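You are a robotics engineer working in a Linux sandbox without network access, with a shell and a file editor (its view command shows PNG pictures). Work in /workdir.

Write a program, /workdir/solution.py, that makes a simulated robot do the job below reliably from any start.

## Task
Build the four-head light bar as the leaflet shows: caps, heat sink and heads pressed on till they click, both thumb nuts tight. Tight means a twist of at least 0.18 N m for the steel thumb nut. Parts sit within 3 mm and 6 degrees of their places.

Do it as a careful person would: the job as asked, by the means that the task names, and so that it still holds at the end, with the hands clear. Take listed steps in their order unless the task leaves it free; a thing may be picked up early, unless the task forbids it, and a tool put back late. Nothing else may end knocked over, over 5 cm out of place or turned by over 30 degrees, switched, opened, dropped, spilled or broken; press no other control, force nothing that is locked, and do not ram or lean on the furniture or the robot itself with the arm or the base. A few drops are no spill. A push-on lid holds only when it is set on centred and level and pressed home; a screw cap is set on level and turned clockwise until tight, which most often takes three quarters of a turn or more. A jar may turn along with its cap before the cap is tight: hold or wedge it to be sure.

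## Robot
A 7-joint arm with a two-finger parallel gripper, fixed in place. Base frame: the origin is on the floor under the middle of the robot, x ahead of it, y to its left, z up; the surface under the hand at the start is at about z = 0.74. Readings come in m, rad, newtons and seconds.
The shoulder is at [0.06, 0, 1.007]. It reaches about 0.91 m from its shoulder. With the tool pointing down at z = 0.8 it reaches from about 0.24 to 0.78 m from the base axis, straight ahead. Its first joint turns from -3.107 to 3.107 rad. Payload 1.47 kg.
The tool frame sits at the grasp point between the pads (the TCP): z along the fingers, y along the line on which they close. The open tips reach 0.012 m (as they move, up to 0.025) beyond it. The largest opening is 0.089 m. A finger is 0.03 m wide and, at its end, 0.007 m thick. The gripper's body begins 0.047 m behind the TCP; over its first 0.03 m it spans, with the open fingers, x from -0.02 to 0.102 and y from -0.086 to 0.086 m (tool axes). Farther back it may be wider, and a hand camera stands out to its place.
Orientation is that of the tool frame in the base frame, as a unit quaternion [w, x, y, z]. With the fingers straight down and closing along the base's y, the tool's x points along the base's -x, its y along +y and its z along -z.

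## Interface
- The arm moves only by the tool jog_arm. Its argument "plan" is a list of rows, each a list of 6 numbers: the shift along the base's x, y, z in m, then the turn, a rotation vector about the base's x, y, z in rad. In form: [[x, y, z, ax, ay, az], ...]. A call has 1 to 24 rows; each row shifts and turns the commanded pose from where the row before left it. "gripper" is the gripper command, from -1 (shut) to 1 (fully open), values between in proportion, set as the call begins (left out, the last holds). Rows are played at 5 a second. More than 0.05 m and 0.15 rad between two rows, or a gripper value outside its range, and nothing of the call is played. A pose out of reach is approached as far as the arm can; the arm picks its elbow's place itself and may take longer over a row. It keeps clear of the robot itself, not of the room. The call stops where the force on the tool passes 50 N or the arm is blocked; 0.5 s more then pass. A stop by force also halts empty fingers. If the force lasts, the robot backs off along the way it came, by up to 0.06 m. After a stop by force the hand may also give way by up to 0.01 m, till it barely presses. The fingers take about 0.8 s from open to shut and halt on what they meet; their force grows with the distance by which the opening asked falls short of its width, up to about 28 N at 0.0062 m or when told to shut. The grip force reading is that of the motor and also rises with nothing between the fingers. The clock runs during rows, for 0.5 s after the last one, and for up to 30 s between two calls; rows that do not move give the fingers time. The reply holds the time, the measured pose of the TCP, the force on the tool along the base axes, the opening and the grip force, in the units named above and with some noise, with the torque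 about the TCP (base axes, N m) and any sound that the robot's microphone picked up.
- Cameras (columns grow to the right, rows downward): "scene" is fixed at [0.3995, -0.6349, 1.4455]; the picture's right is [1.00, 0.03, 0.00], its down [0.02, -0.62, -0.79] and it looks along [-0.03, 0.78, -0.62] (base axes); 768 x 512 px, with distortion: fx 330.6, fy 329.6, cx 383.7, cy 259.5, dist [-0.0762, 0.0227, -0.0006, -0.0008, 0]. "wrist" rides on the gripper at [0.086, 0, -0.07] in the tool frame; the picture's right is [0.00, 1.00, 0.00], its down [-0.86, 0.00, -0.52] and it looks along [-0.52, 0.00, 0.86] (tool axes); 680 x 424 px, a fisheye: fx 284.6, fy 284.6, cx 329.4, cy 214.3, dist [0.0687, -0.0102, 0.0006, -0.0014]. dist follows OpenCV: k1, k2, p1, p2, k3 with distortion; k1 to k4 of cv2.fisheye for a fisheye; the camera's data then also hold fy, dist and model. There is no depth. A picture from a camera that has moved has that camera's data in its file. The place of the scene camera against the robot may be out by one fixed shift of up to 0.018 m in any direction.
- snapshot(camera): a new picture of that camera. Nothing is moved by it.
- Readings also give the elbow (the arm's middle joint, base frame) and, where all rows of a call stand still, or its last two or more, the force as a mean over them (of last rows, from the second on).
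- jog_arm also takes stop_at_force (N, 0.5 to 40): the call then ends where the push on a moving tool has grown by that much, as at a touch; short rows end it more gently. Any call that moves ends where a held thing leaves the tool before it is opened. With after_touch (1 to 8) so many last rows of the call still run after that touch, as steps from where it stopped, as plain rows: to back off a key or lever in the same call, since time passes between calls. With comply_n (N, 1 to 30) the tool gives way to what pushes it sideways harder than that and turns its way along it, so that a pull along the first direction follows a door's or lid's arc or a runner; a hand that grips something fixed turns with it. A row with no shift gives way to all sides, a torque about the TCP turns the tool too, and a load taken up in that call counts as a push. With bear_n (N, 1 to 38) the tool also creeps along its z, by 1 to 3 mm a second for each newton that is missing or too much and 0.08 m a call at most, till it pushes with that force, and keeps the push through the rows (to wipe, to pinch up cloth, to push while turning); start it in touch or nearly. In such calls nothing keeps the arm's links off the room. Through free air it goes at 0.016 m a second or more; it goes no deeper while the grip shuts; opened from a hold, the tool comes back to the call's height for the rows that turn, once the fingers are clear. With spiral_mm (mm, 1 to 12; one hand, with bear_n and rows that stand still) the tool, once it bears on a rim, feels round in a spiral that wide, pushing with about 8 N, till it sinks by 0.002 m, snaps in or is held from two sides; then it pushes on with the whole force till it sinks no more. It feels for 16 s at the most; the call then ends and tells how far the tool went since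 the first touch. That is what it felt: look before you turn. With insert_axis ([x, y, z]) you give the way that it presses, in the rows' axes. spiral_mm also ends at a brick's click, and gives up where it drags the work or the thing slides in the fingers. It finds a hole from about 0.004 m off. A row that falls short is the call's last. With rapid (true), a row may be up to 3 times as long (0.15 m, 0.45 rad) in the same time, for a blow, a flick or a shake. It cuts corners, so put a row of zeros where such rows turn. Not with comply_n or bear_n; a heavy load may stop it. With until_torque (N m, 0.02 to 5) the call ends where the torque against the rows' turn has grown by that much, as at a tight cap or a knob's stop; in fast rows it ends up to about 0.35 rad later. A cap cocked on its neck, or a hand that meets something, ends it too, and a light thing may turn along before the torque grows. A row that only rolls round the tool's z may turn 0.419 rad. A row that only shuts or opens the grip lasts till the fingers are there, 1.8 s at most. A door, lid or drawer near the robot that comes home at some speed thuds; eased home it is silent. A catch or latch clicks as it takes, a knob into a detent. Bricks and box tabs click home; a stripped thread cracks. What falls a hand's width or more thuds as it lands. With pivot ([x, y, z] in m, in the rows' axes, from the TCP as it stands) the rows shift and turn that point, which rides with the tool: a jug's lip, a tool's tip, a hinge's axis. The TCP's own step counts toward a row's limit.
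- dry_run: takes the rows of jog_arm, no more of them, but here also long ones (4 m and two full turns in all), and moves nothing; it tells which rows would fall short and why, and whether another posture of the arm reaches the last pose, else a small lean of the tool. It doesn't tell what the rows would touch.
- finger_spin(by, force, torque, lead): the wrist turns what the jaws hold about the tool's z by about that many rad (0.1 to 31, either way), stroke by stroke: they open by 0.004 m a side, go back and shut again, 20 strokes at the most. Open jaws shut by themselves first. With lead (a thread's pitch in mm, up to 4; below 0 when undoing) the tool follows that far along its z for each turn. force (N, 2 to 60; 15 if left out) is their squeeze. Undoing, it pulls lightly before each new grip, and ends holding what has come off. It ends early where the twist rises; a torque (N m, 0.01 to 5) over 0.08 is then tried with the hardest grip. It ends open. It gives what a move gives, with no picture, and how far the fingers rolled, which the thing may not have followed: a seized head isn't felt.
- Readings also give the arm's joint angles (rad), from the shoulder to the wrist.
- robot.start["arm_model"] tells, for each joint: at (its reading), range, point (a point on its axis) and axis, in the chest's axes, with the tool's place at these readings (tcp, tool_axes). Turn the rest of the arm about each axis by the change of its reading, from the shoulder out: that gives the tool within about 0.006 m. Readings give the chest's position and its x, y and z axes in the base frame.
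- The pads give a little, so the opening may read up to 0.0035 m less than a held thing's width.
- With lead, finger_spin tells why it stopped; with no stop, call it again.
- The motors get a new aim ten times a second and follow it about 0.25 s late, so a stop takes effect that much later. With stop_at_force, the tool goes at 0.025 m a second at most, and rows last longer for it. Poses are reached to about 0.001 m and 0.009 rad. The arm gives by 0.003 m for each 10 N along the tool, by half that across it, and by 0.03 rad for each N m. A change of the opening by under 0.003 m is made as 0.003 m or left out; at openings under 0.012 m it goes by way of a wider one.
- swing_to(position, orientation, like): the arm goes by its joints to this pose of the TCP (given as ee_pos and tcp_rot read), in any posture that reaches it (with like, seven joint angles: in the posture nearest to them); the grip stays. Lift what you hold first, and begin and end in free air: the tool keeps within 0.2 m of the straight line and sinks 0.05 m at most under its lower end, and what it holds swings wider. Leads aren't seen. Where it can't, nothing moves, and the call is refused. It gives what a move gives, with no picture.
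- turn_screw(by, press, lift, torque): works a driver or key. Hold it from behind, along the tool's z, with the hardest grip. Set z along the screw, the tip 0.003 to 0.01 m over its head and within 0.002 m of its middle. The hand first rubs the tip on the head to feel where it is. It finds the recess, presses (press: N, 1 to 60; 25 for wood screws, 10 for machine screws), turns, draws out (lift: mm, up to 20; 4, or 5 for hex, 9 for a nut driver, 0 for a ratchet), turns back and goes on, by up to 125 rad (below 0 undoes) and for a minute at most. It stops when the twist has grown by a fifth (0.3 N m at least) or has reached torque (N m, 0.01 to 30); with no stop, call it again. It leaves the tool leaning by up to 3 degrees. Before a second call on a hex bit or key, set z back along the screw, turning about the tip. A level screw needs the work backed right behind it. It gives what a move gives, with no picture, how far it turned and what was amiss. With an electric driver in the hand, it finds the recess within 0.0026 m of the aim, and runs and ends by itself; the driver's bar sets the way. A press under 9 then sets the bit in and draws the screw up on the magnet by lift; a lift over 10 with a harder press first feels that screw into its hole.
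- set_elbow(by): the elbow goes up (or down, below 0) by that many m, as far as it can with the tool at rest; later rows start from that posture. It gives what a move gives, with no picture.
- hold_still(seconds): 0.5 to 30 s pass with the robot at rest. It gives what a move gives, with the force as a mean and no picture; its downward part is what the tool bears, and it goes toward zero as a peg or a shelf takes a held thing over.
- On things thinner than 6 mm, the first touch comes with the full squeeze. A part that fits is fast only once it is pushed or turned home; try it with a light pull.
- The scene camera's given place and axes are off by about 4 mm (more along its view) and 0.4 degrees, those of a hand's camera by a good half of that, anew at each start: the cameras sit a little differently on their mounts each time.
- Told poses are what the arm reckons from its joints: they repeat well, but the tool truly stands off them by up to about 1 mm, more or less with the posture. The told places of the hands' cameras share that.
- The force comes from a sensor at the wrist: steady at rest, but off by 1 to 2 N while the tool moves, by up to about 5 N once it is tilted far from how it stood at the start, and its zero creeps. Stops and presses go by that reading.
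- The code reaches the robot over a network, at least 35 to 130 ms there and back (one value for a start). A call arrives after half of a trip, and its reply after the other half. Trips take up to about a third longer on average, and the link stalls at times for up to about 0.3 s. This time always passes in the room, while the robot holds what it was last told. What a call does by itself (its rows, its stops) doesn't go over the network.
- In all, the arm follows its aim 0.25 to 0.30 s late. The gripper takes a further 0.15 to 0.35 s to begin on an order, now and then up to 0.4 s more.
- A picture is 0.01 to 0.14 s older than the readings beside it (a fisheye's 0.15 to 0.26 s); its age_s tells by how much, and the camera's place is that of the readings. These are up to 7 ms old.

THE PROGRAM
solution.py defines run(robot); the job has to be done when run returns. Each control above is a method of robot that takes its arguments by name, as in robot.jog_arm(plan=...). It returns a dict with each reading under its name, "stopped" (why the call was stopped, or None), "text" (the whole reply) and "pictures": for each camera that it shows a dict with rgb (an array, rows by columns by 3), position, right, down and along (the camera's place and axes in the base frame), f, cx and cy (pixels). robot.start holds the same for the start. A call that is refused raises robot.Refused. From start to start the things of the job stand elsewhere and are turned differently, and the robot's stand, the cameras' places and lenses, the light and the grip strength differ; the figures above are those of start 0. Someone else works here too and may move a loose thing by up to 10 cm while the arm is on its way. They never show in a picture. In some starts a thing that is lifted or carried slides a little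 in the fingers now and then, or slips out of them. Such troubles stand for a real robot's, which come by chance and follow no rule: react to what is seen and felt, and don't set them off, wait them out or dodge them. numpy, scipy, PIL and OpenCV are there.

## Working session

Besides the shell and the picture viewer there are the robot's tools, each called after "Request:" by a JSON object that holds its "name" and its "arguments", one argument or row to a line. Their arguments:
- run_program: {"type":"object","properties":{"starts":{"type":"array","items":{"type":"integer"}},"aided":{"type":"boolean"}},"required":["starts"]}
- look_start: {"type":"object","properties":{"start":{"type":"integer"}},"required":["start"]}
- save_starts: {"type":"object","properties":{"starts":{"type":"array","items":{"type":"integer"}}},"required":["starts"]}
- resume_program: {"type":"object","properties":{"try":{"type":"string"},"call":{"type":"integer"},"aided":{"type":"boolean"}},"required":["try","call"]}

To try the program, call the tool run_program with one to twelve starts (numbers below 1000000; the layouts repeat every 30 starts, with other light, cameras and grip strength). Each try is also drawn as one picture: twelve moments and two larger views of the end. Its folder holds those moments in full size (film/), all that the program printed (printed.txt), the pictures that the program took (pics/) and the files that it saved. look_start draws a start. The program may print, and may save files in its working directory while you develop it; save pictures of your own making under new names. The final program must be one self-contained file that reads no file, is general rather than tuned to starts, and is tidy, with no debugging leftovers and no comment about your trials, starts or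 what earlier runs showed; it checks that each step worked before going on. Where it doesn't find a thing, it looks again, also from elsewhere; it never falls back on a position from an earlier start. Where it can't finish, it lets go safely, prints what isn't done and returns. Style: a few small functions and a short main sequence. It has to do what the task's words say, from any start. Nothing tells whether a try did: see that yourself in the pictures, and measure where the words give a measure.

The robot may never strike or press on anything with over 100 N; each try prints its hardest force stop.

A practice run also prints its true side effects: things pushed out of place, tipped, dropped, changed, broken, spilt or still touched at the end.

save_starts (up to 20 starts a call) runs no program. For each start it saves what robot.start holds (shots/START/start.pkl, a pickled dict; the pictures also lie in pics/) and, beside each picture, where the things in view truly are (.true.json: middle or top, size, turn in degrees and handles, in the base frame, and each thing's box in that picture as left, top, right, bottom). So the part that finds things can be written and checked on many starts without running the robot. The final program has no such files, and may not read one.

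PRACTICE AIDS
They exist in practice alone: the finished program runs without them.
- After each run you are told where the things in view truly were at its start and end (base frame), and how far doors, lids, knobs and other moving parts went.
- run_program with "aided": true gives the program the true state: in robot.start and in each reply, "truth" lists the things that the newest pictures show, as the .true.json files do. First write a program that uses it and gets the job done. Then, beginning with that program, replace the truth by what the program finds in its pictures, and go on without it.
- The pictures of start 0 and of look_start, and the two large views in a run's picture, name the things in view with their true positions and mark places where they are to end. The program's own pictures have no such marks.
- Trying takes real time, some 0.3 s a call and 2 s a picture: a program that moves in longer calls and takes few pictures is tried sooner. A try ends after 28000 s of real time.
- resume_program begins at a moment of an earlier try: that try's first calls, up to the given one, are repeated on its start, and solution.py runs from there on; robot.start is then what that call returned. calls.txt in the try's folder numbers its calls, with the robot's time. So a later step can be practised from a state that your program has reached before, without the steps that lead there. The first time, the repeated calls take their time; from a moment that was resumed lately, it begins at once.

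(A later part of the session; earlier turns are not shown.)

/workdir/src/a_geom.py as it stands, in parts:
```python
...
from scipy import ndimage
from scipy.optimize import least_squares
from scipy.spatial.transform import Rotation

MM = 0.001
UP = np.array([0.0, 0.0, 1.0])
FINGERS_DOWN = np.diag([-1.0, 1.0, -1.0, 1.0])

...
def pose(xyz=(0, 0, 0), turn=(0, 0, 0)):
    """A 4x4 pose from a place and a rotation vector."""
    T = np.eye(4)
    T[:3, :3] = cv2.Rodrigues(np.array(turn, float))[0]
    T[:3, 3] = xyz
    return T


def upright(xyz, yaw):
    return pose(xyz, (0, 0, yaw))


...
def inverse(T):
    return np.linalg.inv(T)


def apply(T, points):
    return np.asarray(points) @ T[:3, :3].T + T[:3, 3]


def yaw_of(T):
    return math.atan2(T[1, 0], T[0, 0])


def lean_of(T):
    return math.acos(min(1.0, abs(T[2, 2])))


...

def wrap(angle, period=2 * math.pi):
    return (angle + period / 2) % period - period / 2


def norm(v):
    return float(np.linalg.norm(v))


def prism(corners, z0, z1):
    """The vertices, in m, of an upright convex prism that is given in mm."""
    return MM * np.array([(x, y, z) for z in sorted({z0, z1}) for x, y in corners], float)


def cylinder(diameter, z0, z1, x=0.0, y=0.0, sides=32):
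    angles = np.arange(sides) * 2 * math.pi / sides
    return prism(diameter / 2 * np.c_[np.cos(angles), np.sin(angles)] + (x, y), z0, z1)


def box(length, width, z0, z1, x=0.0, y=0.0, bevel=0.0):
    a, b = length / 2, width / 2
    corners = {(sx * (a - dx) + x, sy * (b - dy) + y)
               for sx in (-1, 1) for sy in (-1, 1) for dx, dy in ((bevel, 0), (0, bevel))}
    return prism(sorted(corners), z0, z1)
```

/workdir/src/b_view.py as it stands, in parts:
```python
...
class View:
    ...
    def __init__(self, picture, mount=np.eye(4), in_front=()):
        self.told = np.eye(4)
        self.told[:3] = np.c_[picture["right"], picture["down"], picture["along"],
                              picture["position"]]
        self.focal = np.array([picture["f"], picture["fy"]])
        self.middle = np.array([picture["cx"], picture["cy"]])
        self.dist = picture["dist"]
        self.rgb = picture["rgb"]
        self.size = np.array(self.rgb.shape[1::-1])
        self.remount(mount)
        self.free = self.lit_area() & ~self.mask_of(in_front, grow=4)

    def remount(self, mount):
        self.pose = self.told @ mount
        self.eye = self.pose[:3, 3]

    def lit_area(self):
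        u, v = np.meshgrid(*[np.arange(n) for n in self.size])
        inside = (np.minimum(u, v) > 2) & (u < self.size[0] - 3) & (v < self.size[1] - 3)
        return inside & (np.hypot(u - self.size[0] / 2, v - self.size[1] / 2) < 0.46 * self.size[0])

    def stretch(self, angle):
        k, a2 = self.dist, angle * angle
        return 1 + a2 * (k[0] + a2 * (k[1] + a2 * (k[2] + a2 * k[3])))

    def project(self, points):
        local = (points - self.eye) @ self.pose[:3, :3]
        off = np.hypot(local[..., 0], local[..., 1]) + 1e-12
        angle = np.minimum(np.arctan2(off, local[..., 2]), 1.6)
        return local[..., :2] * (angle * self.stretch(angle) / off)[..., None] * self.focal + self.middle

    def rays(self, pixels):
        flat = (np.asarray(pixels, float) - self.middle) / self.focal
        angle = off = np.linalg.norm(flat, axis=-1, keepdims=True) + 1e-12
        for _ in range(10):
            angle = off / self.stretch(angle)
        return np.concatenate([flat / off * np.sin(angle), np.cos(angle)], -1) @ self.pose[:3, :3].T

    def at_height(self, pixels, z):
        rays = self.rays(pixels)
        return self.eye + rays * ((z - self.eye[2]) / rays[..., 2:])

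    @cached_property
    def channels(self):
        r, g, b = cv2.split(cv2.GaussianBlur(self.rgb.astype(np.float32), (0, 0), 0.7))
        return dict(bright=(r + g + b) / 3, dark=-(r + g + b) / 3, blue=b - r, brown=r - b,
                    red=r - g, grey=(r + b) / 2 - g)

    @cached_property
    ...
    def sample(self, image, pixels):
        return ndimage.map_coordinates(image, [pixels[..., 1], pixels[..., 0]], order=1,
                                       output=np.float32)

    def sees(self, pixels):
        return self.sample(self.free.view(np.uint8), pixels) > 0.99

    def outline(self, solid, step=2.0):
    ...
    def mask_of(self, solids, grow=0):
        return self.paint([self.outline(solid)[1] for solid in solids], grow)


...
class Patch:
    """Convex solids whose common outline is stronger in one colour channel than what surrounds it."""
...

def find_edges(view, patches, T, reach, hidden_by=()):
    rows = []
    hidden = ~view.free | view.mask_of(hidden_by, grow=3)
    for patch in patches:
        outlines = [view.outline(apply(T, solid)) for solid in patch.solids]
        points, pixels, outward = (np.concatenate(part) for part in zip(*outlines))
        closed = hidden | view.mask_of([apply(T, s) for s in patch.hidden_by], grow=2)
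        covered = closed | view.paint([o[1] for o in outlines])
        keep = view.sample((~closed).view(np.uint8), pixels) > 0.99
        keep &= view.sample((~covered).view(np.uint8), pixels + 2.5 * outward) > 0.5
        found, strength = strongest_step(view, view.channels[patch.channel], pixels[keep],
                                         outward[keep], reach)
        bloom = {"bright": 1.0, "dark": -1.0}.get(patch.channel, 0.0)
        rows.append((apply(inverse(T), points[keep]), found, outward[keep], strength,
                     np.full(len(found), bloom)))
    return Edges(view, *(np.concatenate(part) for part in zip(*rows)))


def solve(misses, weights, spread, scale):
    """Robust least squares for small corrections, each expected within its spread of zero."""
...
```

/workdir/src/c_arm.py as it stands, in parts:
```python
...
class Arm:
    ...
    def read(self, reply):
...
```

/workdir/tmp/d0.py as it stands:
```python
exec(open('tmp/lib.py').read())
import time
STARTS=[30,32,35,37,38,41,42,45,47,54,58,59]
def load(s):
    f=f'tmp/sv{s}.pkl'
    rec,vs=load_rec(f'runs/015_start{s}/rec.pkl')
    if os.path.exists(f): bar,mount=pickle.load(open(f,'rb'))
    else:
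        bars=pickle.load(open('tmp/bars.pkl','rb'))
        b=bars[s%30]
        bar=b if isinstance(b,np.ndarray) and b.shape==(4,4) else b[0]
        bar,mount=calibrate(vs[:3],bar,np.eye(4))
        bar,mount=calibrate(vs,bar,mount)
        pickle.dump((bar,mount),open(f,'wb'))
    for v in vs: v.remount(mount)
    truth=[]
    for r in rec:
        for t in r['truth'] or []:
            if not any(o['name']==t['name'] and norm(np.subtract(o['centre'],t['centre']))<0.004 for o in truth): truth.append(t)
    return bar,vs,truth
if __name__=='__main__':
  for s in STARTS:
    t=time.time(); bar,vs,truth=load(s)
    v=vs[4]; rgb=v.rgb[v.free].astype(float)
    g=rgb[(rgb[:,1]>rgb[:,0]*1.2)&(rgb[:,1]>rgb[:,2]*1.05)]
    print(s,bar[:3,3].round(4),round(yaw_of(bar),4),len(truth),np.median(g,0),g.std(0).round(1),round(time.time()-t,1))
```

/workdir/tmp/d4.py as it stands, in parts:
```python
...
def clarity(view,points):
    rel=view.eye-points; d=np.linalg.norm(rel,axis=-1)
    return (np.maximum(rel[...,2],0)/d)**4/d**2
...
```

View /workdir/tmp/l.png

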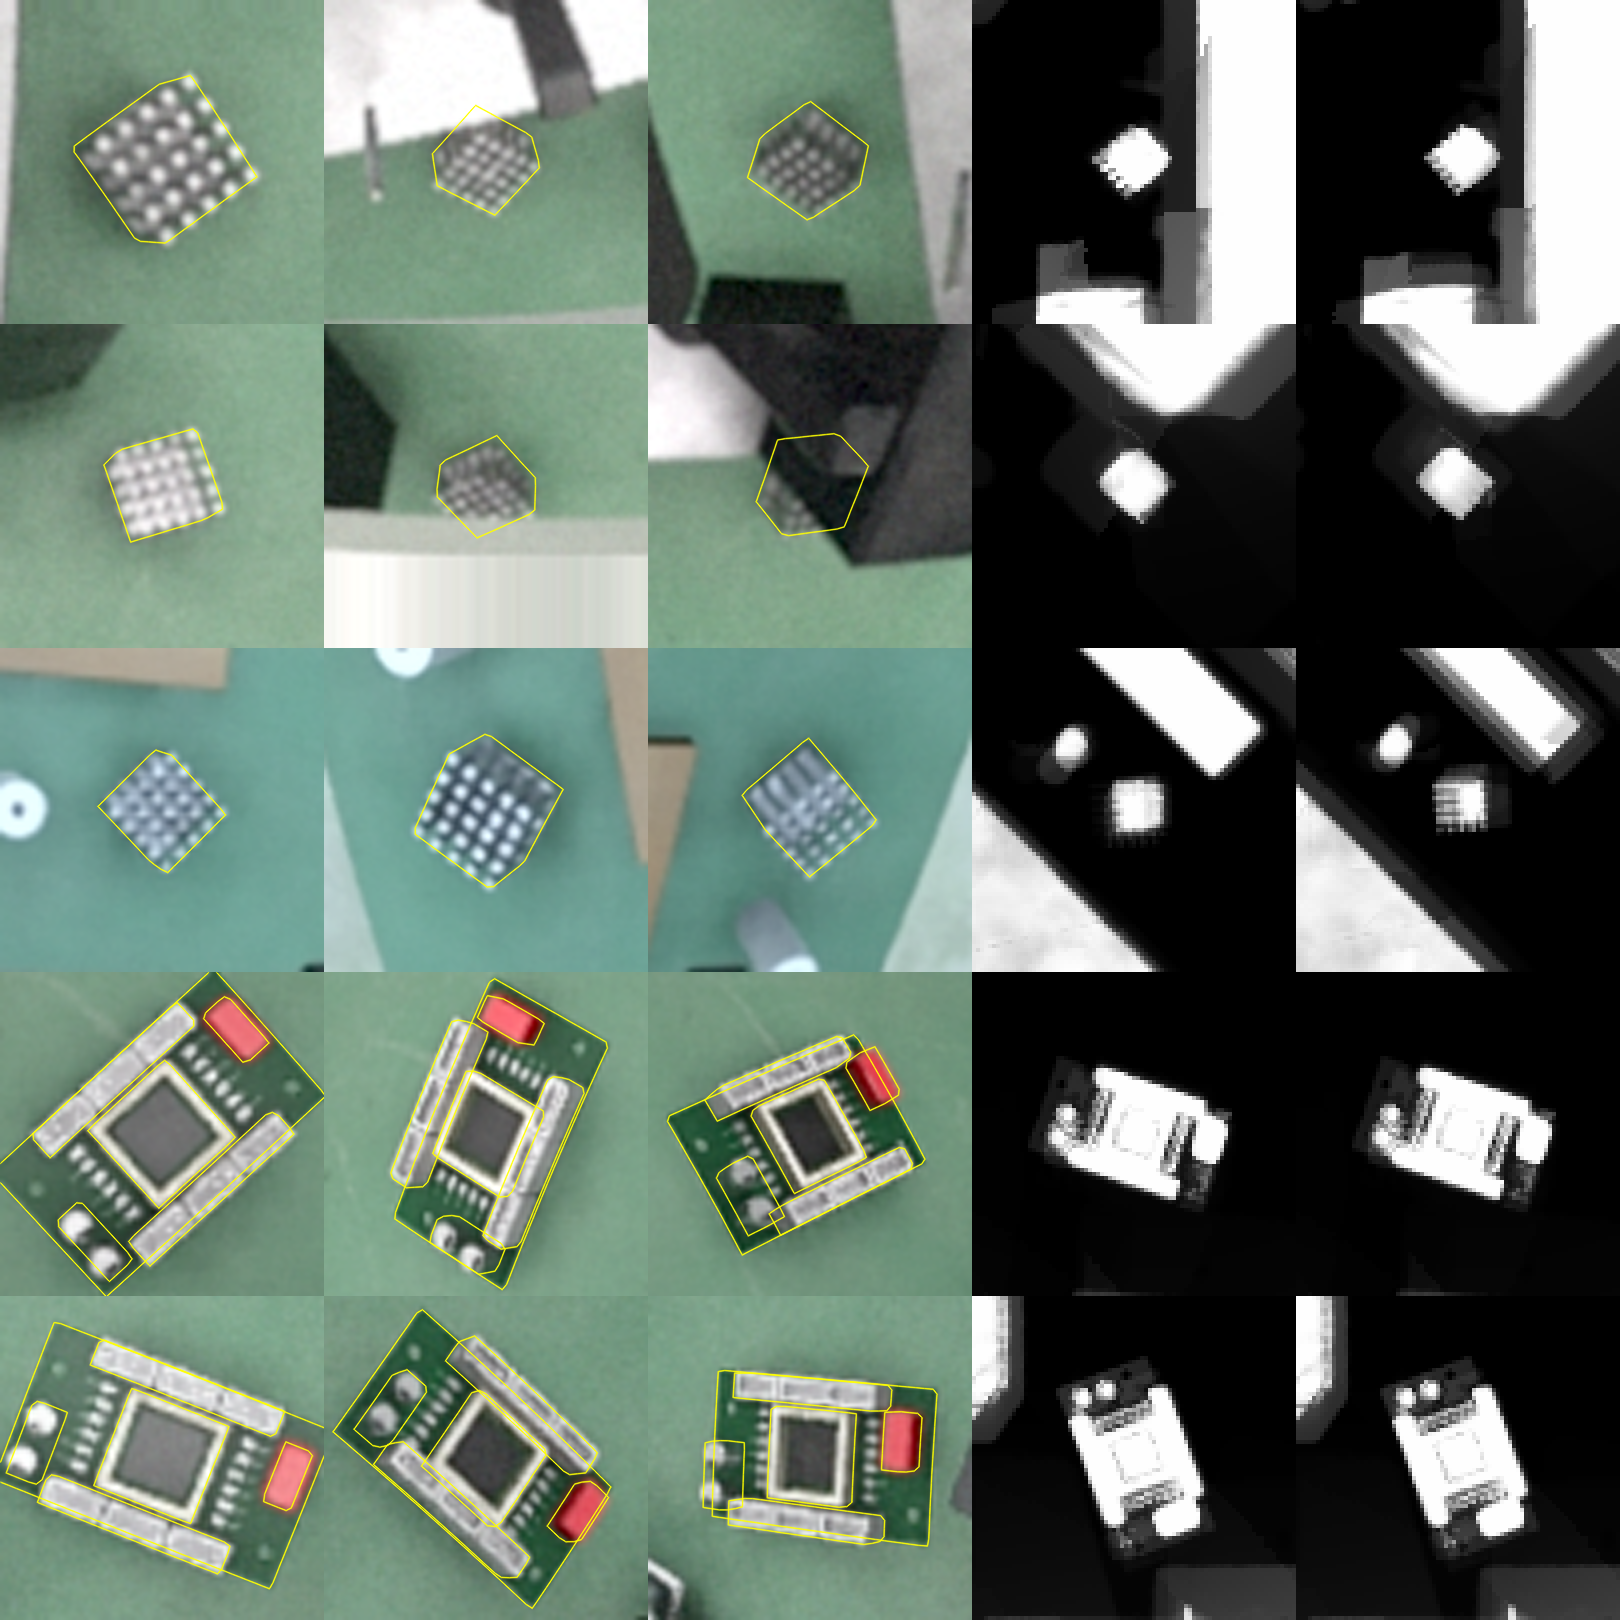

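```bash
cd /workdir && grep -h -A14 -i "board fit\|heat sink fit\|cover fit" runs/013_start16/printed.txt | cut -c1-220 | head -80; echo ----; cut -c1-260 runs/014_start16/printed.txt | head -90
```

```text
[419/12] board fit [-0.98 -0.97  0.  ] -0.002 0.79
[423/15] down rel [-271.6, 159.1, 25.1] F [-0.2  0.1 -0.5] gap 0.0639  {}
[425/17] closed rel [-271.5, 159.2, 25.5] F [-0.   0.1 -0.3] gap 0.0496  {}
[433/31] in hand [-0.86  0.27  0.12] 0.0051 0.69 free [-0.83  0.26  0.07] [ 0.002 -0.004  0.005] 0.69
[433/31] bar refit [ 0.09 -0.05  0.  ] 0.72
[434/33] miss [-0.94  0.01 -0.36] [-0.0003  0.0026 -0.0019]
[435/34] miss [ 0.31  0.31 -0.33] [ 0.0016 -0.0054 -0.0019]
[436/36] miss [ 0.57 -0.24  0.4 ] [-0.0003  0.0005  0.0081]
[438/41] down 12 6 rel [-0.0, -21.1, 73.2] F [-0.4  0.4 -0.2] gap 0.0496 stopped in row 6: touch {}
[438/41]    foot [-0.1 -0.1 47.6]
[439/48] down 8 10 rel [-0.0, -21.1, 73.2] F [-0.5  0.4 -0.3] gap 0.0496 stopped in row 5: touch {}
[439/48]    foot [-0.1 -0.1 47.6]
[440/52] open rel [-0.0, -21.1, 73.2] F [-0.4  0.2 -0.7] gap 0.0544  {}
[443/56] [('small control board', [0.1, 0.7, 54.2], 0)]
[448/64] heat sink fit [-1.46 -0.27  0.  ] 0.003 0.99
[452/67] down rel [15.7, -117.1, 35.0] F [-0.4 -0.1 -0.8] gap 0.0396  {}
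[454/69] closed rel [15.8, -117.2, 34.9] F [-0.5 -0.  -0.7] gap 0.024  {}
[459/79] in hand [-0.51  0.47 -0.47] 0.0023 0.74 free [-0.24  0.48 -0.85] [-0.002  0.004  0.002] 0.73
[459/79] bar refit [ 0.24 -0.27  0.  ] 0.74
[460/81] miss [0.93 0.7  0.27] [ 0.0031  0.0033 -0.0069]
[461/82] miss [-0.57 -0.25  0.27] [-0.003  -0.0067  0.0031]
[462/84] miss [-0.47  0.1  -0.83] [0.0031 0.0033 0.0031]
[464/88] down 14 6 rel [-0.5, -0.0, 87.7] F [-0.7  0.3  0.2] gap 0.024 stopped in row 6: touch {}
[464/88]    foot [-0.3  0.2 53.3]
[466/94] down 8 10 rel [-0.5, -0.0, 87.7] F [-1.2 -0.1  0. ] gap 0.024 stopped in row 6: touch {}
[466/94]    foot [-0.3  0.2 53.3]
[471/126] spiral rel [1.5, -2.1, 88.0] F [-2.4 -0.2  4.8] gap 0.024 stopped in row 3: it sank and bears again, or is held from two sides {'the tool went since the first touch': [-0.0019, -0.0018, 0.0001]}
[471/126] [ 1.4 -1.5 53.6]
[473/135] down 8 15 rel [1.3, -0.8, 87.9] F [-1.   1.   1.5] gap 0.024 stopped in row 6: touch {}
--
[486/164] cover fit [-1.18 -0.16  0.  ] -0.007 0.61
[489/169] down rel [68.0, 175.4, 79.3] F [-0.4  0.1 -0.5] gap 0.0541  {}
[491/171] closed rel [67.9, 175.3, 79.6] F [-1.  -0.1 -0. ] gap 0.0399  {}
[493/176] weight [-0.3, 0.0, -3.4]
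[499/191] in hand [ 0.28 -0.55 -1.46] -0.0004 0.61 free [ 0.56 -0.64 -1.48] [ 0.001 -0.004 -0.001] 0.61
[499/191] bar refit [0. 0. 0.] 0.0
[500/195] miss [ 0.03  0.42 -0.04] [ 0.002  -0.002   0.0028]
[501/199] miss [-0.55  0.49 -0.04] [-0.008   0.004   0.0028]
[501/203] miss [ 0.12 -0.68  0.26] [ 0.002  -0.002  -0.0052]
[503/211] down 30 6 rel [0.3, -0.2, 115.9] F [-1.7  0.3 -2.3] gap 0.0399 stopped in row 6: touch {}
[503/211]    foot [ 0.2  0.1 37.8]
[505/218] down 8 10 rel [0.3, -0.1, 115.9] F [-1.3  0.2 -1.9] gap 0.0399 stopped in row 4: touch {}
[505/218]    foot [ 0.1  0.1 37.8]
[506/221] open rel [0.4, -0.5, 115.9] F [-0.4  0.3 -1.3] gap 0.0476  {}
[508/225] [('long bar cover', [0.1, 0.7, 72.2], 0), ('heat sink', [0.1, 0.7, 61.2], 0), ('short bar chassis', [0.1, 0.7, 53.2], 0)]
----
[514/12] thumb nut fit [-1.11 -0.02 -0.  ] 0.0 0.99
[518/18] down rel [-94.0, -155.6, 28.2] F [-0.4  0.4 -0.5] gap 0.0417  {}
[519/21] closed rel [-94.0, -155.8, 28.2] F [-0.3  0.  -0.5] gap 0.024  {}
[525/38] in hand [ 0.86 -0.11 -0.12] -0.0 0.81 free [ 1.03 -0.23 -0.3 ] [0.008 0.    0.   ] 0.83
[525/38] bar refit [-0.99  1.05  0.  ] 0.13
[526/41] miss [ 0.35 -0.05 -0.3 ] [-0.008  -0.002   0.0001]
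[528/47] down 12 5 rel [-207.6, -0.7, 129.3] F [-1.2  0.1 -0.6] gap 0.024 stopped in row 5: touch {}
[528/47]    foot [-207.8   -0.4  101.1]
[548/140] spin rel [-201.6, 7.9, 133.6] F [ 1.4 -1.   0.4] gap 0.0116 the grip shut on nothing {'fingers rolled': 2.269, 'strokes': 2}
time_s: 548.1
ee_pos: [0.4922, 0.2517, 0.8734]
tcp_rot: [-0.001, 0.908, 0.419, 0.01]
force: [1.0, -0.3, -0.6]
mean force: [1.43, -0.97, 0.37]
moment: [-0.14, -0.05, -0.01]
finger_gap: 0.0116
grasp_force: 27.6
joint angles: [0.414, 0.201, 0.117, 2.084, -0.031, 0.838, -0.314]
elbow: [0.1579, 0.0502, 1.2838]
chest position: [0.0001, 0.0001, 1.007]
chest axes: [[1.0, 0.0, 0.0], [0.0, 1.0, 0.0], [0.0, 0.0, 1.0]]
fingers rolled: 2.269
strokes: 2
stopped: the grip shut on nothing
[549/149] [{'name': 'steel thumb nut', 'centre': [0.492, 0.252, 0.842], 'size': [0.026, 0.026, 0.015], 'yaw': 72.0, 'tilt': 80, 'foot_top_z': [0.824, 0.86]}, {'name': 'steel thumb nut', 'centre': [0.407, -0.285, 0.747], 'size': [0.026, 0.026, 0.015], 'yaw': -1
[569/225] spin rel [-202.7, -2.3, 136.3] F [-0.4 -0.6  2. ] gap 0.0 the grip shut on nothing {'fingers rolled': 3.142, 'strokes': 2}
time_s: 568.8
ee_pos: [0.482, 0.2528, 0.8761]
tcp_rot: [0.002, 0.907, 0.421, 0.012]
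force: [-0.3, 0.3, -0.6]
mean force: [-0.35, -0.55, 1.99]
moment: [-0.05, -0.05, -0.01]
finger_gap: 0.0
grasp_force: 22.6
joint angles: [0.38, 0.169, 0.168, 2.121, -0.047, 0.831, -0.293]
elbow: [0.1501, 0.0449, 1.287]
chest position: [0.0001, 0.0001, 1.007]
chest axes: [[1.0, 0.0, 0.0], [0.0, 1.0, 0.0], [0.0, 0.0, 1.0]]
fingers rolled: 3.142
strokes: 2
stopped: the grip shut on nothing
[570/231] [{'name': 'steel thumb nut', 'centre': [0.49, 0.246, 0.84], 'size': [0.026, 0.026, 0.015], 'yaw': 41.0, 'tilt': 29, 'foot_top_z': [0.825, 0.854]}, {'name': 'steel thumb nut', 'centre': [0.407, -0.285, 0.747], 'size': [0.026, 0.026, 0.015], 'yaw': -16
[572/237] spin rel [-202.7, -2.2, 136.3] F [-0.3  0.3 -0.8] gap 0.0 the jaws are shut, and hold nothing {'fingers rolled': 0.0, 'strokes': 0}
time_s: 571.8
ee_pos: [0.4821, 0.2528, 0.8761]
tcp_rot: [0.002, 0.907, 0.421, 0.013]
force: [-0.3, 0.1, -0.6]
mean force: [-0.33, 0.27, -0.79]
moment: [-0.02, -0.04, -0.01]
finger_gap: 0.0
grasp_force: 22.5
joint angles: [0.38, 0.169, 0.166, 2.119, -0.047, 0.831, -0.293]
elbow: [0.1501, 0.0449, 1.287]
chest position: [0.0001, 0.0001, 1.007]
chest axes: [[1.0, 0.0, 0.0], [0.0, 1.0, 0.0], [0.0, 0.0, 1.0]]
fingers rolled: 0.0
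strokes: 0
stopped: the jaws are shut, and hold nothing
[573/241] [{'name': 'steel thumb nut', 'centre': [0.49, 0.246, 0.84], 'size': [0.026, 0.026, 0.015], 'yaw': 41.0, 'tilt': 29, 'foot_top_z': [0.825, 0.854]}, {'name': 'steel thumb nut', 'centre': [0.407, -0.285, 0.747], 'size': [0.026, 0.026, 0.015], 'yaw': -16
[575/246] spin rel [-202.7, -2.2, 136.3] F [-0.4  0.3 -0.8] gap 0.0 the jaws are shut, and hold nothing {'fingers rolled': 0.0, 'strokes': 0}
time_s: 574.8
ee_pos: [0.4821, 0.2528, 0.8761]
tcp_rot: [0.002, 0.907, 0.421, 0.013]
force: [-0.5, 0.1, -0.7]
mean force: [-0.35, 0.26, -0.77]
moment: [-0.02, -0.07, -0.01]
finger_gap: 0.0
grasp_force: 22.0
joint angles: [0.38, 0.169, 0.166, 2.119, -0.047, 0.831, -0.293]
elbow: [0.1501, 0.0449, 1.287]
chest position: [0.0001, 0.0001, 1.007]
chest axes: [[1.0, 0.0, 0.0], [0.0, 1.0, 0.0], [0.0, 0.0, 1.0]]
fingers rolled: 0.0
strokes: 0
stopped: the jaws are shut, and hold nothing
[576/251] [{'name': 'steel thumb nut', 'centre': [0.49, 0.246, 0.84], 'size': [0.026, 0.026, 0.015], 'yaw': 41.0, 'tilt': 29, 'foot_top_z': [0.825, 0.854]}, {'name': 'steel thumb nut', 'centre': [0.407, -0.285, 0.747], 'size': [0.026, 0.026, 0.015], 'yaw': -16
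[578/257] spin rel [-202.7, -2.2, 136.3] F [-0.4  0.2 -0.7] gap 0.0 the jaws are shut, and hold nothing {'fingers rolled': 0.0, 'strokes': 0}
time_s: 577.8
ee_pos: [0.4821, 0.2528, 0.8761]
tcp_rot: [0.002, 0.907, 0.421, 0.013]
force: [-0.4, 0.2, -0.8]
mean force: [-0.36, 0.25, -0.72]
moment: [-0.04, -0.05, -0.01]
finger_gap: 0.0
grasp_force: 22.3
joint angles: [0.38, 0.169, 0.168, 2.119, -0.047, 0.831, -0.293]
elbow: [0.1501, 0.0449, 1.287]
chest position: [0.0001, 0.0001, 1.007]
chest axes: [[1.0, 0.0, 0.0], [0.0, 1.0, 0.0], [0.0, 0.0, 1.0]]
fingers rolled: 0.0
```

```bash
cd /workdir && python3 - <<'E'
s=open('src/b_view.py').read()
s=s.replace('''        self.remount(mount)
        self.free = self.lit_area() & ~self.mask_of(in_front, grow=4)
''','''        self.remount(mount)
        self.free = self.lit_area() & ~self.mask_of(in_front, grow=4)
''')
s=s.replace('''    def rays(self, pixels):
        flat = (np.asarray(pixels, float) - self.middle) / self.focal
        angle = off = np.linalg.norm(flat, axis=-1, keepdims=True) + 1e-12
        for _ in range(10):
            angle = off / self.stretch(angle)
        return np.concatenate([flat / off * np.sin(angle), np.cos(angle)], -1) @ self.pose[:3, :3].T

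    def at_height(self, pixels, z):
        rays = self.rays(pixels)
        return self.eye + rays * ((z - self.eye[2]) / rays[..., 2:])
''','''    def clarity(self, points):
        """Greater for points that are seen from near by and from straight above."""
        rel = self.eye - points
        square = (rel * rel).sum(-1)
        return np.maximum(rel[..., 2], 0) ** 4 / square ** 3
''')
s=s.replace('''        return dict(bright=(r + g + b) / 3, dark=-(r + g + b) / 3, blue=b - r, brown=r - b,
                    red=r - g, grey=(r + b) / 2 - g)
''','''        return dict(bright=(r + g + b) / 3, dark=-(r + g + b) / 3, blue=1.5 * (b - r), brown=r - b,
                    red=r - g, grey=r + b - 2 * g, foreign=40 * self.foreign)
''')
s=s.replace('''    def sees(self, pixels):
        return self.sample(self.free.view(np.uint8), pixels) > 0.99
''','''    def sees(self, points):
        return self.sample(self.free.view(np.uint8), self.project(points)) > 0.99
''')
s=s.replace('''def find_edges(view, patches, T, reach, hidden_by=()):
    rows = []
    hidden = ~view.free | view.mask_of(hidden_by, grow=3)
''','''def find_edges(view, patches, T, reach, hidden):
    rows = []
''')
open('src/b_view.py','w').write(s)
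E
cat > src/d_models.py <<'E'
# ---------------------------------------------------------------- the kit
# Sizes are in mm. A part's frame has its origin under its middle. The bar's x runs along it and
# its y toward its back.

@dataclass
class Grip:
    """A way to hold a part. The yaw is the side that the hand's camera is on."""
    width: float
    tip: float                  # the fingers' lowest corner over the part's foot
    yaws: tuple
    leans: tuple = (0,)
    at: tuple = (0, 0)
    play: float = 7             # room for each finger as it comes down
    corner: float = 12          # how far toward their lower corner leaning fingers hold it


@dataclass
class Rest:
    """A way in which a part lies on the bench, and the flat shapes that it then shows from above."""
    face: list
    period: float               # the turn after which it looks the same; 0 if it is round
    pose: np.ndarray = field(default_factory=pose)


@dataclass
class Seat:
    """Where parts of a kind go on the bar, with the heights of their foot on the way in."""
    places: list
    rim: float                  # it touches nothing above this
    entered: float              # it is in its guides below this
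    home: float
    yaw: float = 0.0
    clicks: bool = False


@dataclass(eq=False)
class Kind:
    name: str
    solids: list
    look: list
    rests: list
    seat: Seat = None
    grip: Grip = None           # the grip in which it is fitted
    other_grips: tuple = ()     # grips in which it can be put somewhere handier

    @property
    def period(self):
        return self.rests[0].period


@dataclass(eq=False)
class Thing:
    kind: Kind
    pose: np.ndarray

    @property
    def solids(self):
        return [apply(self.pose, solid) for solid in self.kind.solids]

    @property
    def middle(self):
        return apply(self.pose, self.kind.solids[0].mean(0))


def solids_of(things):
    return [solid for thing in things for solid in thing.solids]


def turns(count, first=0.0):
    return tuple(first + TURN * i / count for i in range(count))


BENCH_Z = 0.74
PLATE_TOP, BLOCK_TOP, POST_TOP, STUD_TOP, SCREW_TOP = 40.0, 85.0, 104.5, 79.0, 102.0
POSTS = [(x, 0) for x in (-155.3, -51.8, 51.8, 155.3)]
BAYS = [(x, 0) for x in (-103.55, 103.55)]
STUDS = [(x, y) for x, _ in BAYS for y in (37.0, -37.0)]
SCREWS = [(x, 0) for x in (-208.0, 208.0)]
LEANS = (0, 0.15, -0.15, 0.3, -0.3, 0.45, -0.45, 0.6, 0.75, 0.9, 1.0)

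POST_SOLIDS = [box(13.2, 13.2, PLATE_TOP, POST_TOP, *at, bevel=1) for at in POSTS]
DARK_SOLIDS = (POST_SOLIDS + [cylinder(29.2, PLATE_TOP, 45.8, *at) for at in POSTS]
               + [box(44.3, 100.6, PLATE_TOP, BLOCK_TOP, x, bevel=1.5) for x in (-212.5, 212.5)])
FLANGE = [(sx * x, sy * y) for x, y in ((46, 8), (26, 22)) for sx in (-1, 1) for sy in (-1, 1)]
CONNECTORS = [box(8, 56, 1.6, 12.3, x) for x in (-21, 21)]
RED_BLOCK = box(18, 8, 1.6, 11.4, -8, 36)
CAPACITORS = box(22, 9, 1.6, 12, 9.5, -35)
FAN = box(38, 38, 52.5, 71.5)

BAR = Kind("bar",
           [box(470, 102, 0, PLATE_TOP), *DARK_SOLIDS,
            *[cylinder(3.5, PLATE_TOP, STUD_TOP, *at, sides=6) for at in STUDS],
            *[cylinder(6, BLOCK_TOP, SCREW_TOP, *at, sides=8) for at in SCREWS]],
           [Patch("dark", DARK_SOLIDS)], [])

STRIP = Kind("peg strip", [box(160, 36, 0, 6), box(126, 3, 6, 15)],
             [Patch("brown", [box(160, 36, 0, 6)])], [Rest([box(160, 36, 6, 6)], TURN / 2)])

LEAFLET = Kind("leaflet", [box(420, 200 - 10 * i, 0, 22 + 17.3 * i, y=100 + 5 * i) for i in range(15)],
               [Patch("bright", [np.vstack([box(420, 0, 4.5, 4.5), box(420, 0, 261.7, 261.7, y=148.5)])])],
               [Rest([box(420, 140, 4, 4, y=70)], TURN)])

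SLEEVE = Kind("sleeve", [cylinder(15, 0, 27.5)],
              [Patch("bright", [cylinder(14.9, 0, 27.4)]), Patch("dark", [cylinder(4, 27.4, 27.4)])],
              [Rest([cylinder(15, 27, 27)], 0),
               Rest([box(27.5, 15, 9, 9)], TURN / 2, pose((-0.01375, 0, 0.0075), (0, TURN / 4, 0)))],
              Seat(STUDS, rim=79.5, entered=75, home=40),
              Grip(15, 13, turns(24)),
              (Grip(15, 8, turns(24), LEANS), Grip(15, 2, turns(2), (0.785, -0.785), corner=-7.5)))

MOTOR = Kind("motor", [box(42, 42, 0, 27.5), prism(FLANGE, 27.5, 30), cylinder(13, 30, 34.6)],
             [Patch("bright", [prism(FLANGE, 30, 30)]),
              Patch("dark", [cylinder(4.2, 30, 30, x) for x in (-37, 37)]
                    + [cylinder(5.3, 30.1, 30.1, x, y) for x in (-18, 18) for y in (-15, 15)])],
             [Rest([prism(FLANGE, 30, 30)], TURN / 2)],
             Seat(BAYS, rim=52, entered=47.5, home=40.2, yaw=TURN / 4),
             Grip(44, 23, turns(2)),
             (Grip(44, 12, turns(2), LEANS), Grip(13, 30.2, turns(24), LEANS, play=5, corner=15)))

CAP = Kind("cap", [cylinder(14, 0, 13.5)], [Patch("blue", [cylinder(13.7, 0, 11.9)])],
           [Rest([cylinder(14, 9, 9)], 0)],
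           Seat(STUDS, rim=79.5, entered=75, home=70, clicks=True),
           Grip(14, 4, turns(24)), (Grip(14, 2, turns(24), LEANS, corner=14),))

BOARD = Kind("board", [box(50, 88, 0, 1.6), box(30, 30, 1.6, 8), RED_BLOCK, CAPACITORS, *CONNECTORS],
             [Patch("red", [RED_BLOCK]),
              Patch("bright", CONNECTORS, [RED_BLOCK, CAPACITORS]),
              Patch("dark", [box(24.5, 24.5, 8, 8)], CONNECTORS),
              Patch("dark", [box(50, 87.6, 0, 1.6)], [RED_BLOCK, CAPACITORS, *CONNECTORS])],
             [Rest([box(50, 56, 8, 8), RED_BLOCK, CAPACITORS], TURN)],
             Seat([(0, 0)], rim=56, entered=49.3, home=47.7),
             Grip(50, 3, (TURN / 4,), at=(0, -22)),
             (Grip(50, 2, turns(2, TURN / 4), LEANS), Grip(79.5, 2.8, turns(2), LEANS, play=4.5)))

SINK = Kind("heat sink", [box(24, 24, 0, 17.5)],
            [Patch("bright", [box(1.9, 1.9, 17.3, 17.3, 5.5 * i, 5.5 * j)
                              for i in range(-2, 3) for j in range(-2, 3)])],
            [Rest([box(24, 24, 8, 8)], TURN / 4)],
            Seat([(0, 0)], rim=56.5, entered=54.5, home=52, clicks=True),
            Grip(24, 10.5, turns(4)), (Grip(24, 2, turns(4), LEANS),))

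COVER = Kind("cover", [box(470, 111, 0, 52.5), FAN],
             [Patch("grey", [box(469.5, 110.8, 52.5, 52.5)]),
              Patch("dark", [cylinder(22.5, 52.5, 52.5, *at) for at in POSTS], [FAN]),
              Patch("bright", [box(2.1, 29.6, 71, 71, 5.2 * i - 13) for i in range(6)])],
             [Rest([box(470, 111, 52.5, 52.5)], TURN / 2)],
             Seat([(0, 0)], rim=87, entered=41, home=36.3),
             Grip(38, 55.5, turns(2, TURN / 4), (0, 0.1, 0.2, 0.3, 0.4, 0.5)))

NUT = Kind("thumb nut", [cylinder(26.5, 0, 14.7)],
           [Patch("bright", [cylinder(26.2, 14.7, 14.7)]), Patch("dark", [cylinder(6.1, 14.7, 14.7)])],
           [Rest([cylinder(26, 14.7, 14.7)], 0)],
           Seat(SCREWS, rim=102.5, entered=98.5, home=96),
           Grip(25.5, 4, turns(24)), (Grip(25.5, 2, turns(24), LEANS, corner=14),))

HEAD = Kind("head", [box(50, 50, 0, 44), cylinder(46, 44, 50)],
            [Patch("dark", [box(49.6, 49.6, 0, 43.5, bevel=1), cylinder(46, 43.5, 47.5)]),
             Patch("bright", [cylinder(39.4, 46.4, 46.4)])],
            [Rest([box(50, 50, 43, 43)], TURN / 4)],
            Seat(POSTS, rim=105.5, entered=101, home=92.2, clicks=True),
            Grip(50, 22, turns(4)), (Grip(50, 15, turns(4), LEANS),))

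PARTS = (SLEEVE, MOTOR, CAP, BOARD, SINK, COVER, NUT, HEAD)     # in the leaflet's order


E
python3 - <<'E'
s=open('/workdir/src/a_geom.py').read()
s=s.replace("MM = 0.001\n","MM = 0.001\nTURN = 2 * math.pi\n").replace("period=2 * math.pi","period=TURN").replace("np.arange(sides) * 2 * math.pi / sides","np.arange(sides) * TURN / sides")
s=s.replace('''def prism(corners''','''def apart(a, b):
    """The level distance between two points."""
    return math.hypot(a[0] - b[0], a[1] - b[1])


def prism(corners''')
s=s.replace("from scipy.optimize import least_squares\n","")
open('/workdir/src/a_geom.py','w').write(s)
E
cat > src/e_find.py <<'E'
# ---------------------------------------------------------------- finding things

AREA = np.array([(-0.68, -0.26), (0.68, 0.46)])     # the part of the bench round the bar


def nudged(T, x):
    """T shifted by x[:3] and turned about its own origin by x[3:]."""
    return pose(T[:3, 3] + x[:3], x[3:6]) @ pose(-T[:3, 3]) @ T


def fit(views, look, T, spread, reaches=(6, 3, 2), hidden_by=()):
    """Move T till the model's outline lies on the pictures' edges. Also gives the share that does."""
    spread = np.r_[np.maximum(spread, 1e-7), 0.3]
    hidden = [~view.free | view.mask_of(hidden_by, grow=3) for view in views]
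    for reach in reaches:
        edges = [find_edges(view, look, T, reach, mask) for view, mask in zip(views, hidden)]
        strength = np.concatenate([e.strength for e in edges])
        if len(strength) < 12:
            return T, 0.0

        def misses(x):
            return np.concatenate([e.misses(nudged(T, x), x[6]) for e in edges])

        x = solve(misses, strength, spread, max(0.8, reach / 2))
        share = float(np.mean(strength * (np.abs(misses(x)) < 0.9)))
        T = nudged(T, x)
    return T, share


def calibrate(views, bar, mount):
    """The bar's pose and the camera's true seat on the hand, from pictures of the bar."""
    spread = np.r_[[0.004] * 3, 1e-7, 1e-7, 0.01, [0.003] * 3, [0.005] * 3, 0.3]
    for reach in (8, 5, 3, 2, 2):
        edges = [find_edges(view, BAR.look, bar, reach, ~view.free) for view in views]

        def misses(x):
            for view in views:
                view.remount(mount @ pose(x[6:9], x[9:12]))
            return np.concatenate([e.misses(nudged(bar, x), x[12]) for e in edges])

        x = solve(misses, np.concatenate([e.strength for e in edges]), spread, max(0.8, reach / 2))
        misses(x)
        bar, mount = nudged(bar, x), mount @ pose(x[6:9], x[9:12])
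    return bar, mount


class Chart:
    """A level grid of square cells, on which pictures are laid out as seen from above."""

    def __init__(self, frame, area, cell):
        self.frame, self.low, self.cell = frame, np.array(area[0]), cell
        x, y = np.meshgrid(*[np.arange(a + 1.5 * cell, b, 4 * cell) for a, b in zip(*area)])
        self.nodes = apply(frame, np.stack([x, y, 0 * x], -1))

    def spread(self, values):
        return cv2.resize(values.astype(np.float32), None, fx=4, fy=4)

    def lay(self, view, image, height):
        """The image at that height over the chart, with NaN where the picture doesn't show it."""
        return cv2.remap(np.where(view.free, image, np.nan).astype(np.float32),
                         self.spread(view.project(self.nodes + height * UP)), None,
                         cv2.INTER_LINEAR, borderValue=np.nan)

    def filled(self, views, height):
        """From 0 to 1 for each cell: how well the pictures agree that something is at that height."""
        seen = np.array([self.lay(view, view.foreign, height) for view in views])
        weight = np.isfinite(seen) * [self.spread(view.clarity(self.nodes + height * UP)) for view in views]
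        weight /= weight.max(0) + 1e-9
        bare = 1 - np.nan_to_num(seen)
        usual = (bare * weight).sum(0) / (weight.sum(0) + 1e-9)
        most = np.maximum(usual, (bare * np.minimum(1, 4 * weight)).max(0))
        return (1 - (usual + most) / 2).astype(np.float32)

    def place(self, row, column, yaw=0.0):
        return self.frame @ upright([*(self.low + self.cell * np.array([column, row])), 0], yaw)

    def stencil(self, solids, yaw, radius):
        """The solids' footprints, turned by yaw, on a square of cells round their origin."""
        half = math.ceil(radius / self.cell)
        out = np.zeros((2 * half + 1,) * 2, np.uint8)
        for solid in solids:
            corners = apply(upright((0, 0, 0), yaw), solid)[:, :2] / self.cell + half
            cv2.fillConvexPoly(out, cv2.convexHull(np.round(corners * 16).astype(np.int32)), 1, shift=4)
        return out.astype(np.float32)


class Relief:
    """How high some solids stand over the bench, in cells of 1 mm."""
    LOW, SHAPE = np.array([-0.85, -0.35]), (1000, 1700)

    def __init__(self, bar, solids):
        self.to_bar = inverse(bar)
        self.heights = np.zeros(self.SHAPE, np.float32)
        for solid in sorted((apply(self.to_bar, s) for s in solids), key=lambda s: s[:, 2].max()):
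            ring = cv2.convexHull(np.round((solid[:, :2] - self.LOW) / MM).astype(np.int32))
            cv2.fillConvexPoly(self.heights, ring, float(solid[:, 2].max()))

    def headroom(self, points):
        """How far the points could sink before one of them meets something."""
        local = apply(self.to_bar, points)
        cells = np.clip(np.round((local[:, :2] - self.LOW) / MM).astype(int), 0, np.array(self.SHAPE[::-1]) - 1)
        return float((local[:, 2] - self.heights[cells[:, 1], cells[:, 0]]).min())

    def hides(self, point, eye):
        return self.headroom(np.linspace(point, eye, 100)) < 0


def spot_bar(view):
    """The bar's rough pose in an overview: a light plate with dark posts between dark blocks."""
    chart = Chart(upright((0, 0, BENCH_Z), 0), ((-0.2, -0.95), (1.15, 0.95)), 0.004)
    light = np.nan_to_num(np.log(chart.lay(view, view.channels["bright"], 0.045) + 20), nan=4.3)
    found = []
    for yaw in np.radians(np.arange(-180, 0, 2.5)):
        plate, dark, near = (chart.stencil(solids, yaw, 0.27) for solids in (
            [box(380, 100, 0, 0)], DARK_SOLIDS, [box(500, 130, 0, 0)]))
        pattern = plate * (1 - dark) - 2 * dark
        score = cv2.filter2D(light, -1, near * (pattern - pattern.sum() / near.sum()))
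        found.append((score.max(), chart.place(*np.unravel_index(score.argmax(), score.shape), yaw)))
    rough = max(found, key=lambda f: f[0])[1]
    return fit([view], BAR.look, rough, [0.01, 0.01, 0.003, 0, 0, 0.05], (8, 5, 3, 2))


def radius_of(solids):
    return max(np.linalg.norm(solid[:, :2], axis=1).max() for solid in solids)


def footprints(views, rest, bar, area):
    """Poses at which the pictures show this shape with bare bench round it, each with its score."""
    radius = radius_of(rest.face)
    chart = Chart(bar, area, 0.002 if radius < 0.06 else 0.004)
    filled = chart.filled(views, rest.face[0][0, 2])
    best, best_yaw = np.zeros_like(filled), np.zeros_like(filled)
    for yaw in np.linspace(0, rest.period, int(rest.period * radius / chart.cell / 2) + 1, endpoint=False):
        inside = chart.stencil(rest.face, yaw, radius + 3 * chart.cell)
        around = cv2.dilate(inside, cv2.getStructuringElement(cv2.MORPH_ELLIPSE, (5, 5))) - inside
        score = cv2.filter2D(filled, -1, inside / inside.sum() - around / around.sum())
        best_yaw[score > best] = yaw
        best = np.maximum(best, score)
    peaks = np.argwhere((best > 0.45) & (best == ndimage.maximum_filter(best, int(radius / chart.cell) | 1)))
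    return [(best[r, c], chart.place(r, c, best_yaw[r, c]) @ rest.pose) for r, c in peaks]


def refit(thing, views, reaches=(6, 3, 2), rise=0.0):
    """The thing as these pictures show it on its support, and the share of its outline that is seen."""
    round_ = not thing.kind.period and lean_of(thing.pose) < 0.1
    turn = 0 if round_ else 0.003 / radius_of(thing.kind.solids)
    T, share = fit(views, thing.kind.look, thing.pose, [0.003, 0.003, rise, 0, 0, turn], reaches)
    return Thing(thing.kind, T), share


def overlap(a, b):
    """Whether the footprints of two things cover much of each other."""
    rings = [cv2.convexHull(np.vstack(t.solids)[:, :2].astype(np.float32) / np.float32(MM)) for t in (a, b)]
    return cv2.intersectConvexConvex(*rings)[0] > 0.3 * min(map(cv2.contourArea, rings))


def detect(views, kinds, bar, area, known):
    """The things of these kinds that the pictures show in the area, beside the known ones."""
    relief = Relief(bar, solids_of(known))
    guesses = []
    for kind in kinds:
        for rest in kind.rests:
            for score, T in footprints(views, rest, bar, area):
                thing = Thing(kind, T)
                top = thing.middle + 0.005 * UP
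                if any(overlap(thing, other) for other in known if other.kind is not STRIP):
                    continue
                clear = [v for v in views if v.sees(top[None])[0] and not relief.hides(top, v.eye)]
                if clear:
                    thing, share = refit(thing, sorted(clear, key=lambda v: -v.clarity(top))[:3],
                                         (8, 5, 3, 2) if radius_of(rest.face) > 0.06 else (3, 2))
                    guesses.append((score + share, share, thing))
    found = []
    for quality, share, thing in sorted(guesses, key=lambda g: -g[0]):
        rivals = [other for other in found if (other.kind is STRIP) == (thing.kind is STRIP)]
        if share > 0.35 and quality > 1.0 and not any(overlap(thing, other) for other in rivals):
            found.append(thing)
            thing.q = (round(float(quality - share), 2), round(share, 2))
    return found


E
cat > tmp/d6.py <<'E'
exec(open('tmp/d0.py').read().split("if __name__")[0])
import collections
worst=collections.defaultdict(list)
for s in STARTS[:int(sys.argv[1])]:
    bar,vs,truth=load(s); t0=time.time()
    known=[Thing(BAR,bar)]
    known+=detect(vs,(COVER,LEAFLET,STRIP),bar,AREA,known)
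    t1=time.time()
    F=known[1:]+detect(vs,[k for k in PARTS if k is not COVER],bar,AREA,known)
    c=collections.Counter(f.kind.name for f in F)
    want={k.name:len(k.seat.places) for k in PARTS}; want.update({'peg strip':1,'leaflet':1})
    err=[]
    for t in truth:
        m=[f for f in F if f.kind.name.split()[-1]==t['name'].split()[-1]]
        if not m: continue
        f=min(m,key=lambda f:apart(f.middle,t['centre'])); e=apart(f.middle,t['centre'])*1e3
        dy=math.degrees(wrap(yaw_of(f.pose)-math.radians(t['yaw']),f.kind.period)) if f.kind.period else 0
        if e>2 or abs(dy)>2: err.append((f.kind.name,round(e,1),round(dy,1),f.q))
    for f in F: worst[f.kind.name].append(f.q)
    print(s,round(t1-t0,1),round(time.time()-t1,1),{k:c[k] for k in want if c[k]!=want[k]},err)
    pickle.dump([(f.kind.name,f.pose) for f in F],open(f'tmp/found{s}.pkl','wb'))
for k,v in worst.items(): print(k,sorted(v,key=sum)[:5])
E
python3 tmp/d6.py 12
```

```text
30 4.9 6.5 {'leaflet': 0} [('board', 1.3, 179.8, (0.54, 0.68))]
32 4.5 6.0 {'head': 3, 'leaflet': 0} [('board', 0.5, -179.8, (0.59, 0.74)), ('head', 145.8, 44.0, (0.84, 0.85))]
35 3.0 4.6 {'board': 0, 'leaflet': 0} []
37 3.0 4.5 {'sleeve': 3, 'leaflet': 0} [('sleeve', 204.2, 0, (0.81, 0.93)), ('board', 1.2, -179.9, (0.62, 0.67))]
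38 3.9 4.5 {'leaflet': 0} [('board', 1.5, -179.6, (0.53, 0.64))]
41 3.1 4.5 {} [('board', 0.5, 180.0, (0.6, 0.74))]
42 2.9 4.8 {'leaflet': 0} [('board', 1.2, -179.6, (0.56, 0.6))]
45 4.1 4.3 {'leaflet': 0} [('sleeve', 2.1, 0, (0.68, 0.98)), ('motor', 2.3, 0.5, (0.78, 0.99)), ('motor', 2.5, 0.1, (0.85, 0.98)), ('board', 2.3, -179.7, (0.6, 0.7)), ('thumb nut', 2.5, 0, (0.79, 0.98)), ('head', 2.1, 0.2, (0.82, 0.87))]
47 2.9 4.3 {'leaflet': 0} [('board', 0.5, -179.3, (0.53, 0.55))]
54 3.0 6.1 {} [('board', 10.3, 0.5, (0.54, 0.48)), ('cover', 5.2, 0.2, (0.68, 0.49))]
58 4.3 5.5 {'sleeve': 3, 'leaflet': 0} [('sleeve', 101.4, 0, (0.65, 0.81)), ('board', 0.2, 179.6, (0.62, 0.78))]
59 3.1 4.6 {'leaflet': 0} [('board', 1.0, -179.4, (0.57, 0.69))]
peg strip [(0.9, 0.67), (0.86, 0.75), (0.9, 0.72), (0.88, 0.78), (0.89, 0.77)]
cover [(0.68, 0.49), (0.72, 0.59), (0.74, 0.7), (0.76, 0.78), (0.83, 0.73)]
thumb nut [(0.78, 0.75), (0.64, 0.96), (0.71, 0.9), (0.67, 0.98), (0.74, 0.93)]
motor [(0.73, 0.88), (0.68, 0.95), (0.78, 0.93), (0.78, 0.96), (0.75, 0.99)]
sleeve [(0.67, 0.66), (0.7, 0.67), (0.75, 0.67), (0.73, 0.71), (0.65, 0.81)]
cap [(0.63, 0.52), (0.57, 0.67), (0.63, 0.62), (0.65, 0.6), (0.65, 0.62)]
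head [(0.57, 0.48), (0.59, 0.79), (0.74, 0.71), (0.59, 0.86), (0.62, 0.83)]
heat sink [(0.63, 0.49), (0.69, 0.71), (0.74, 0.71), (0.62, 0.85), (0.69, 0.89)]
board [(0.54, 0.48), (0.53, 0.55), (0.56, 0.6), (0.53, 0.64), (0.54, 0.68)]
leaflet [(0.52, 1.0), (0.57, 0.97)]
```

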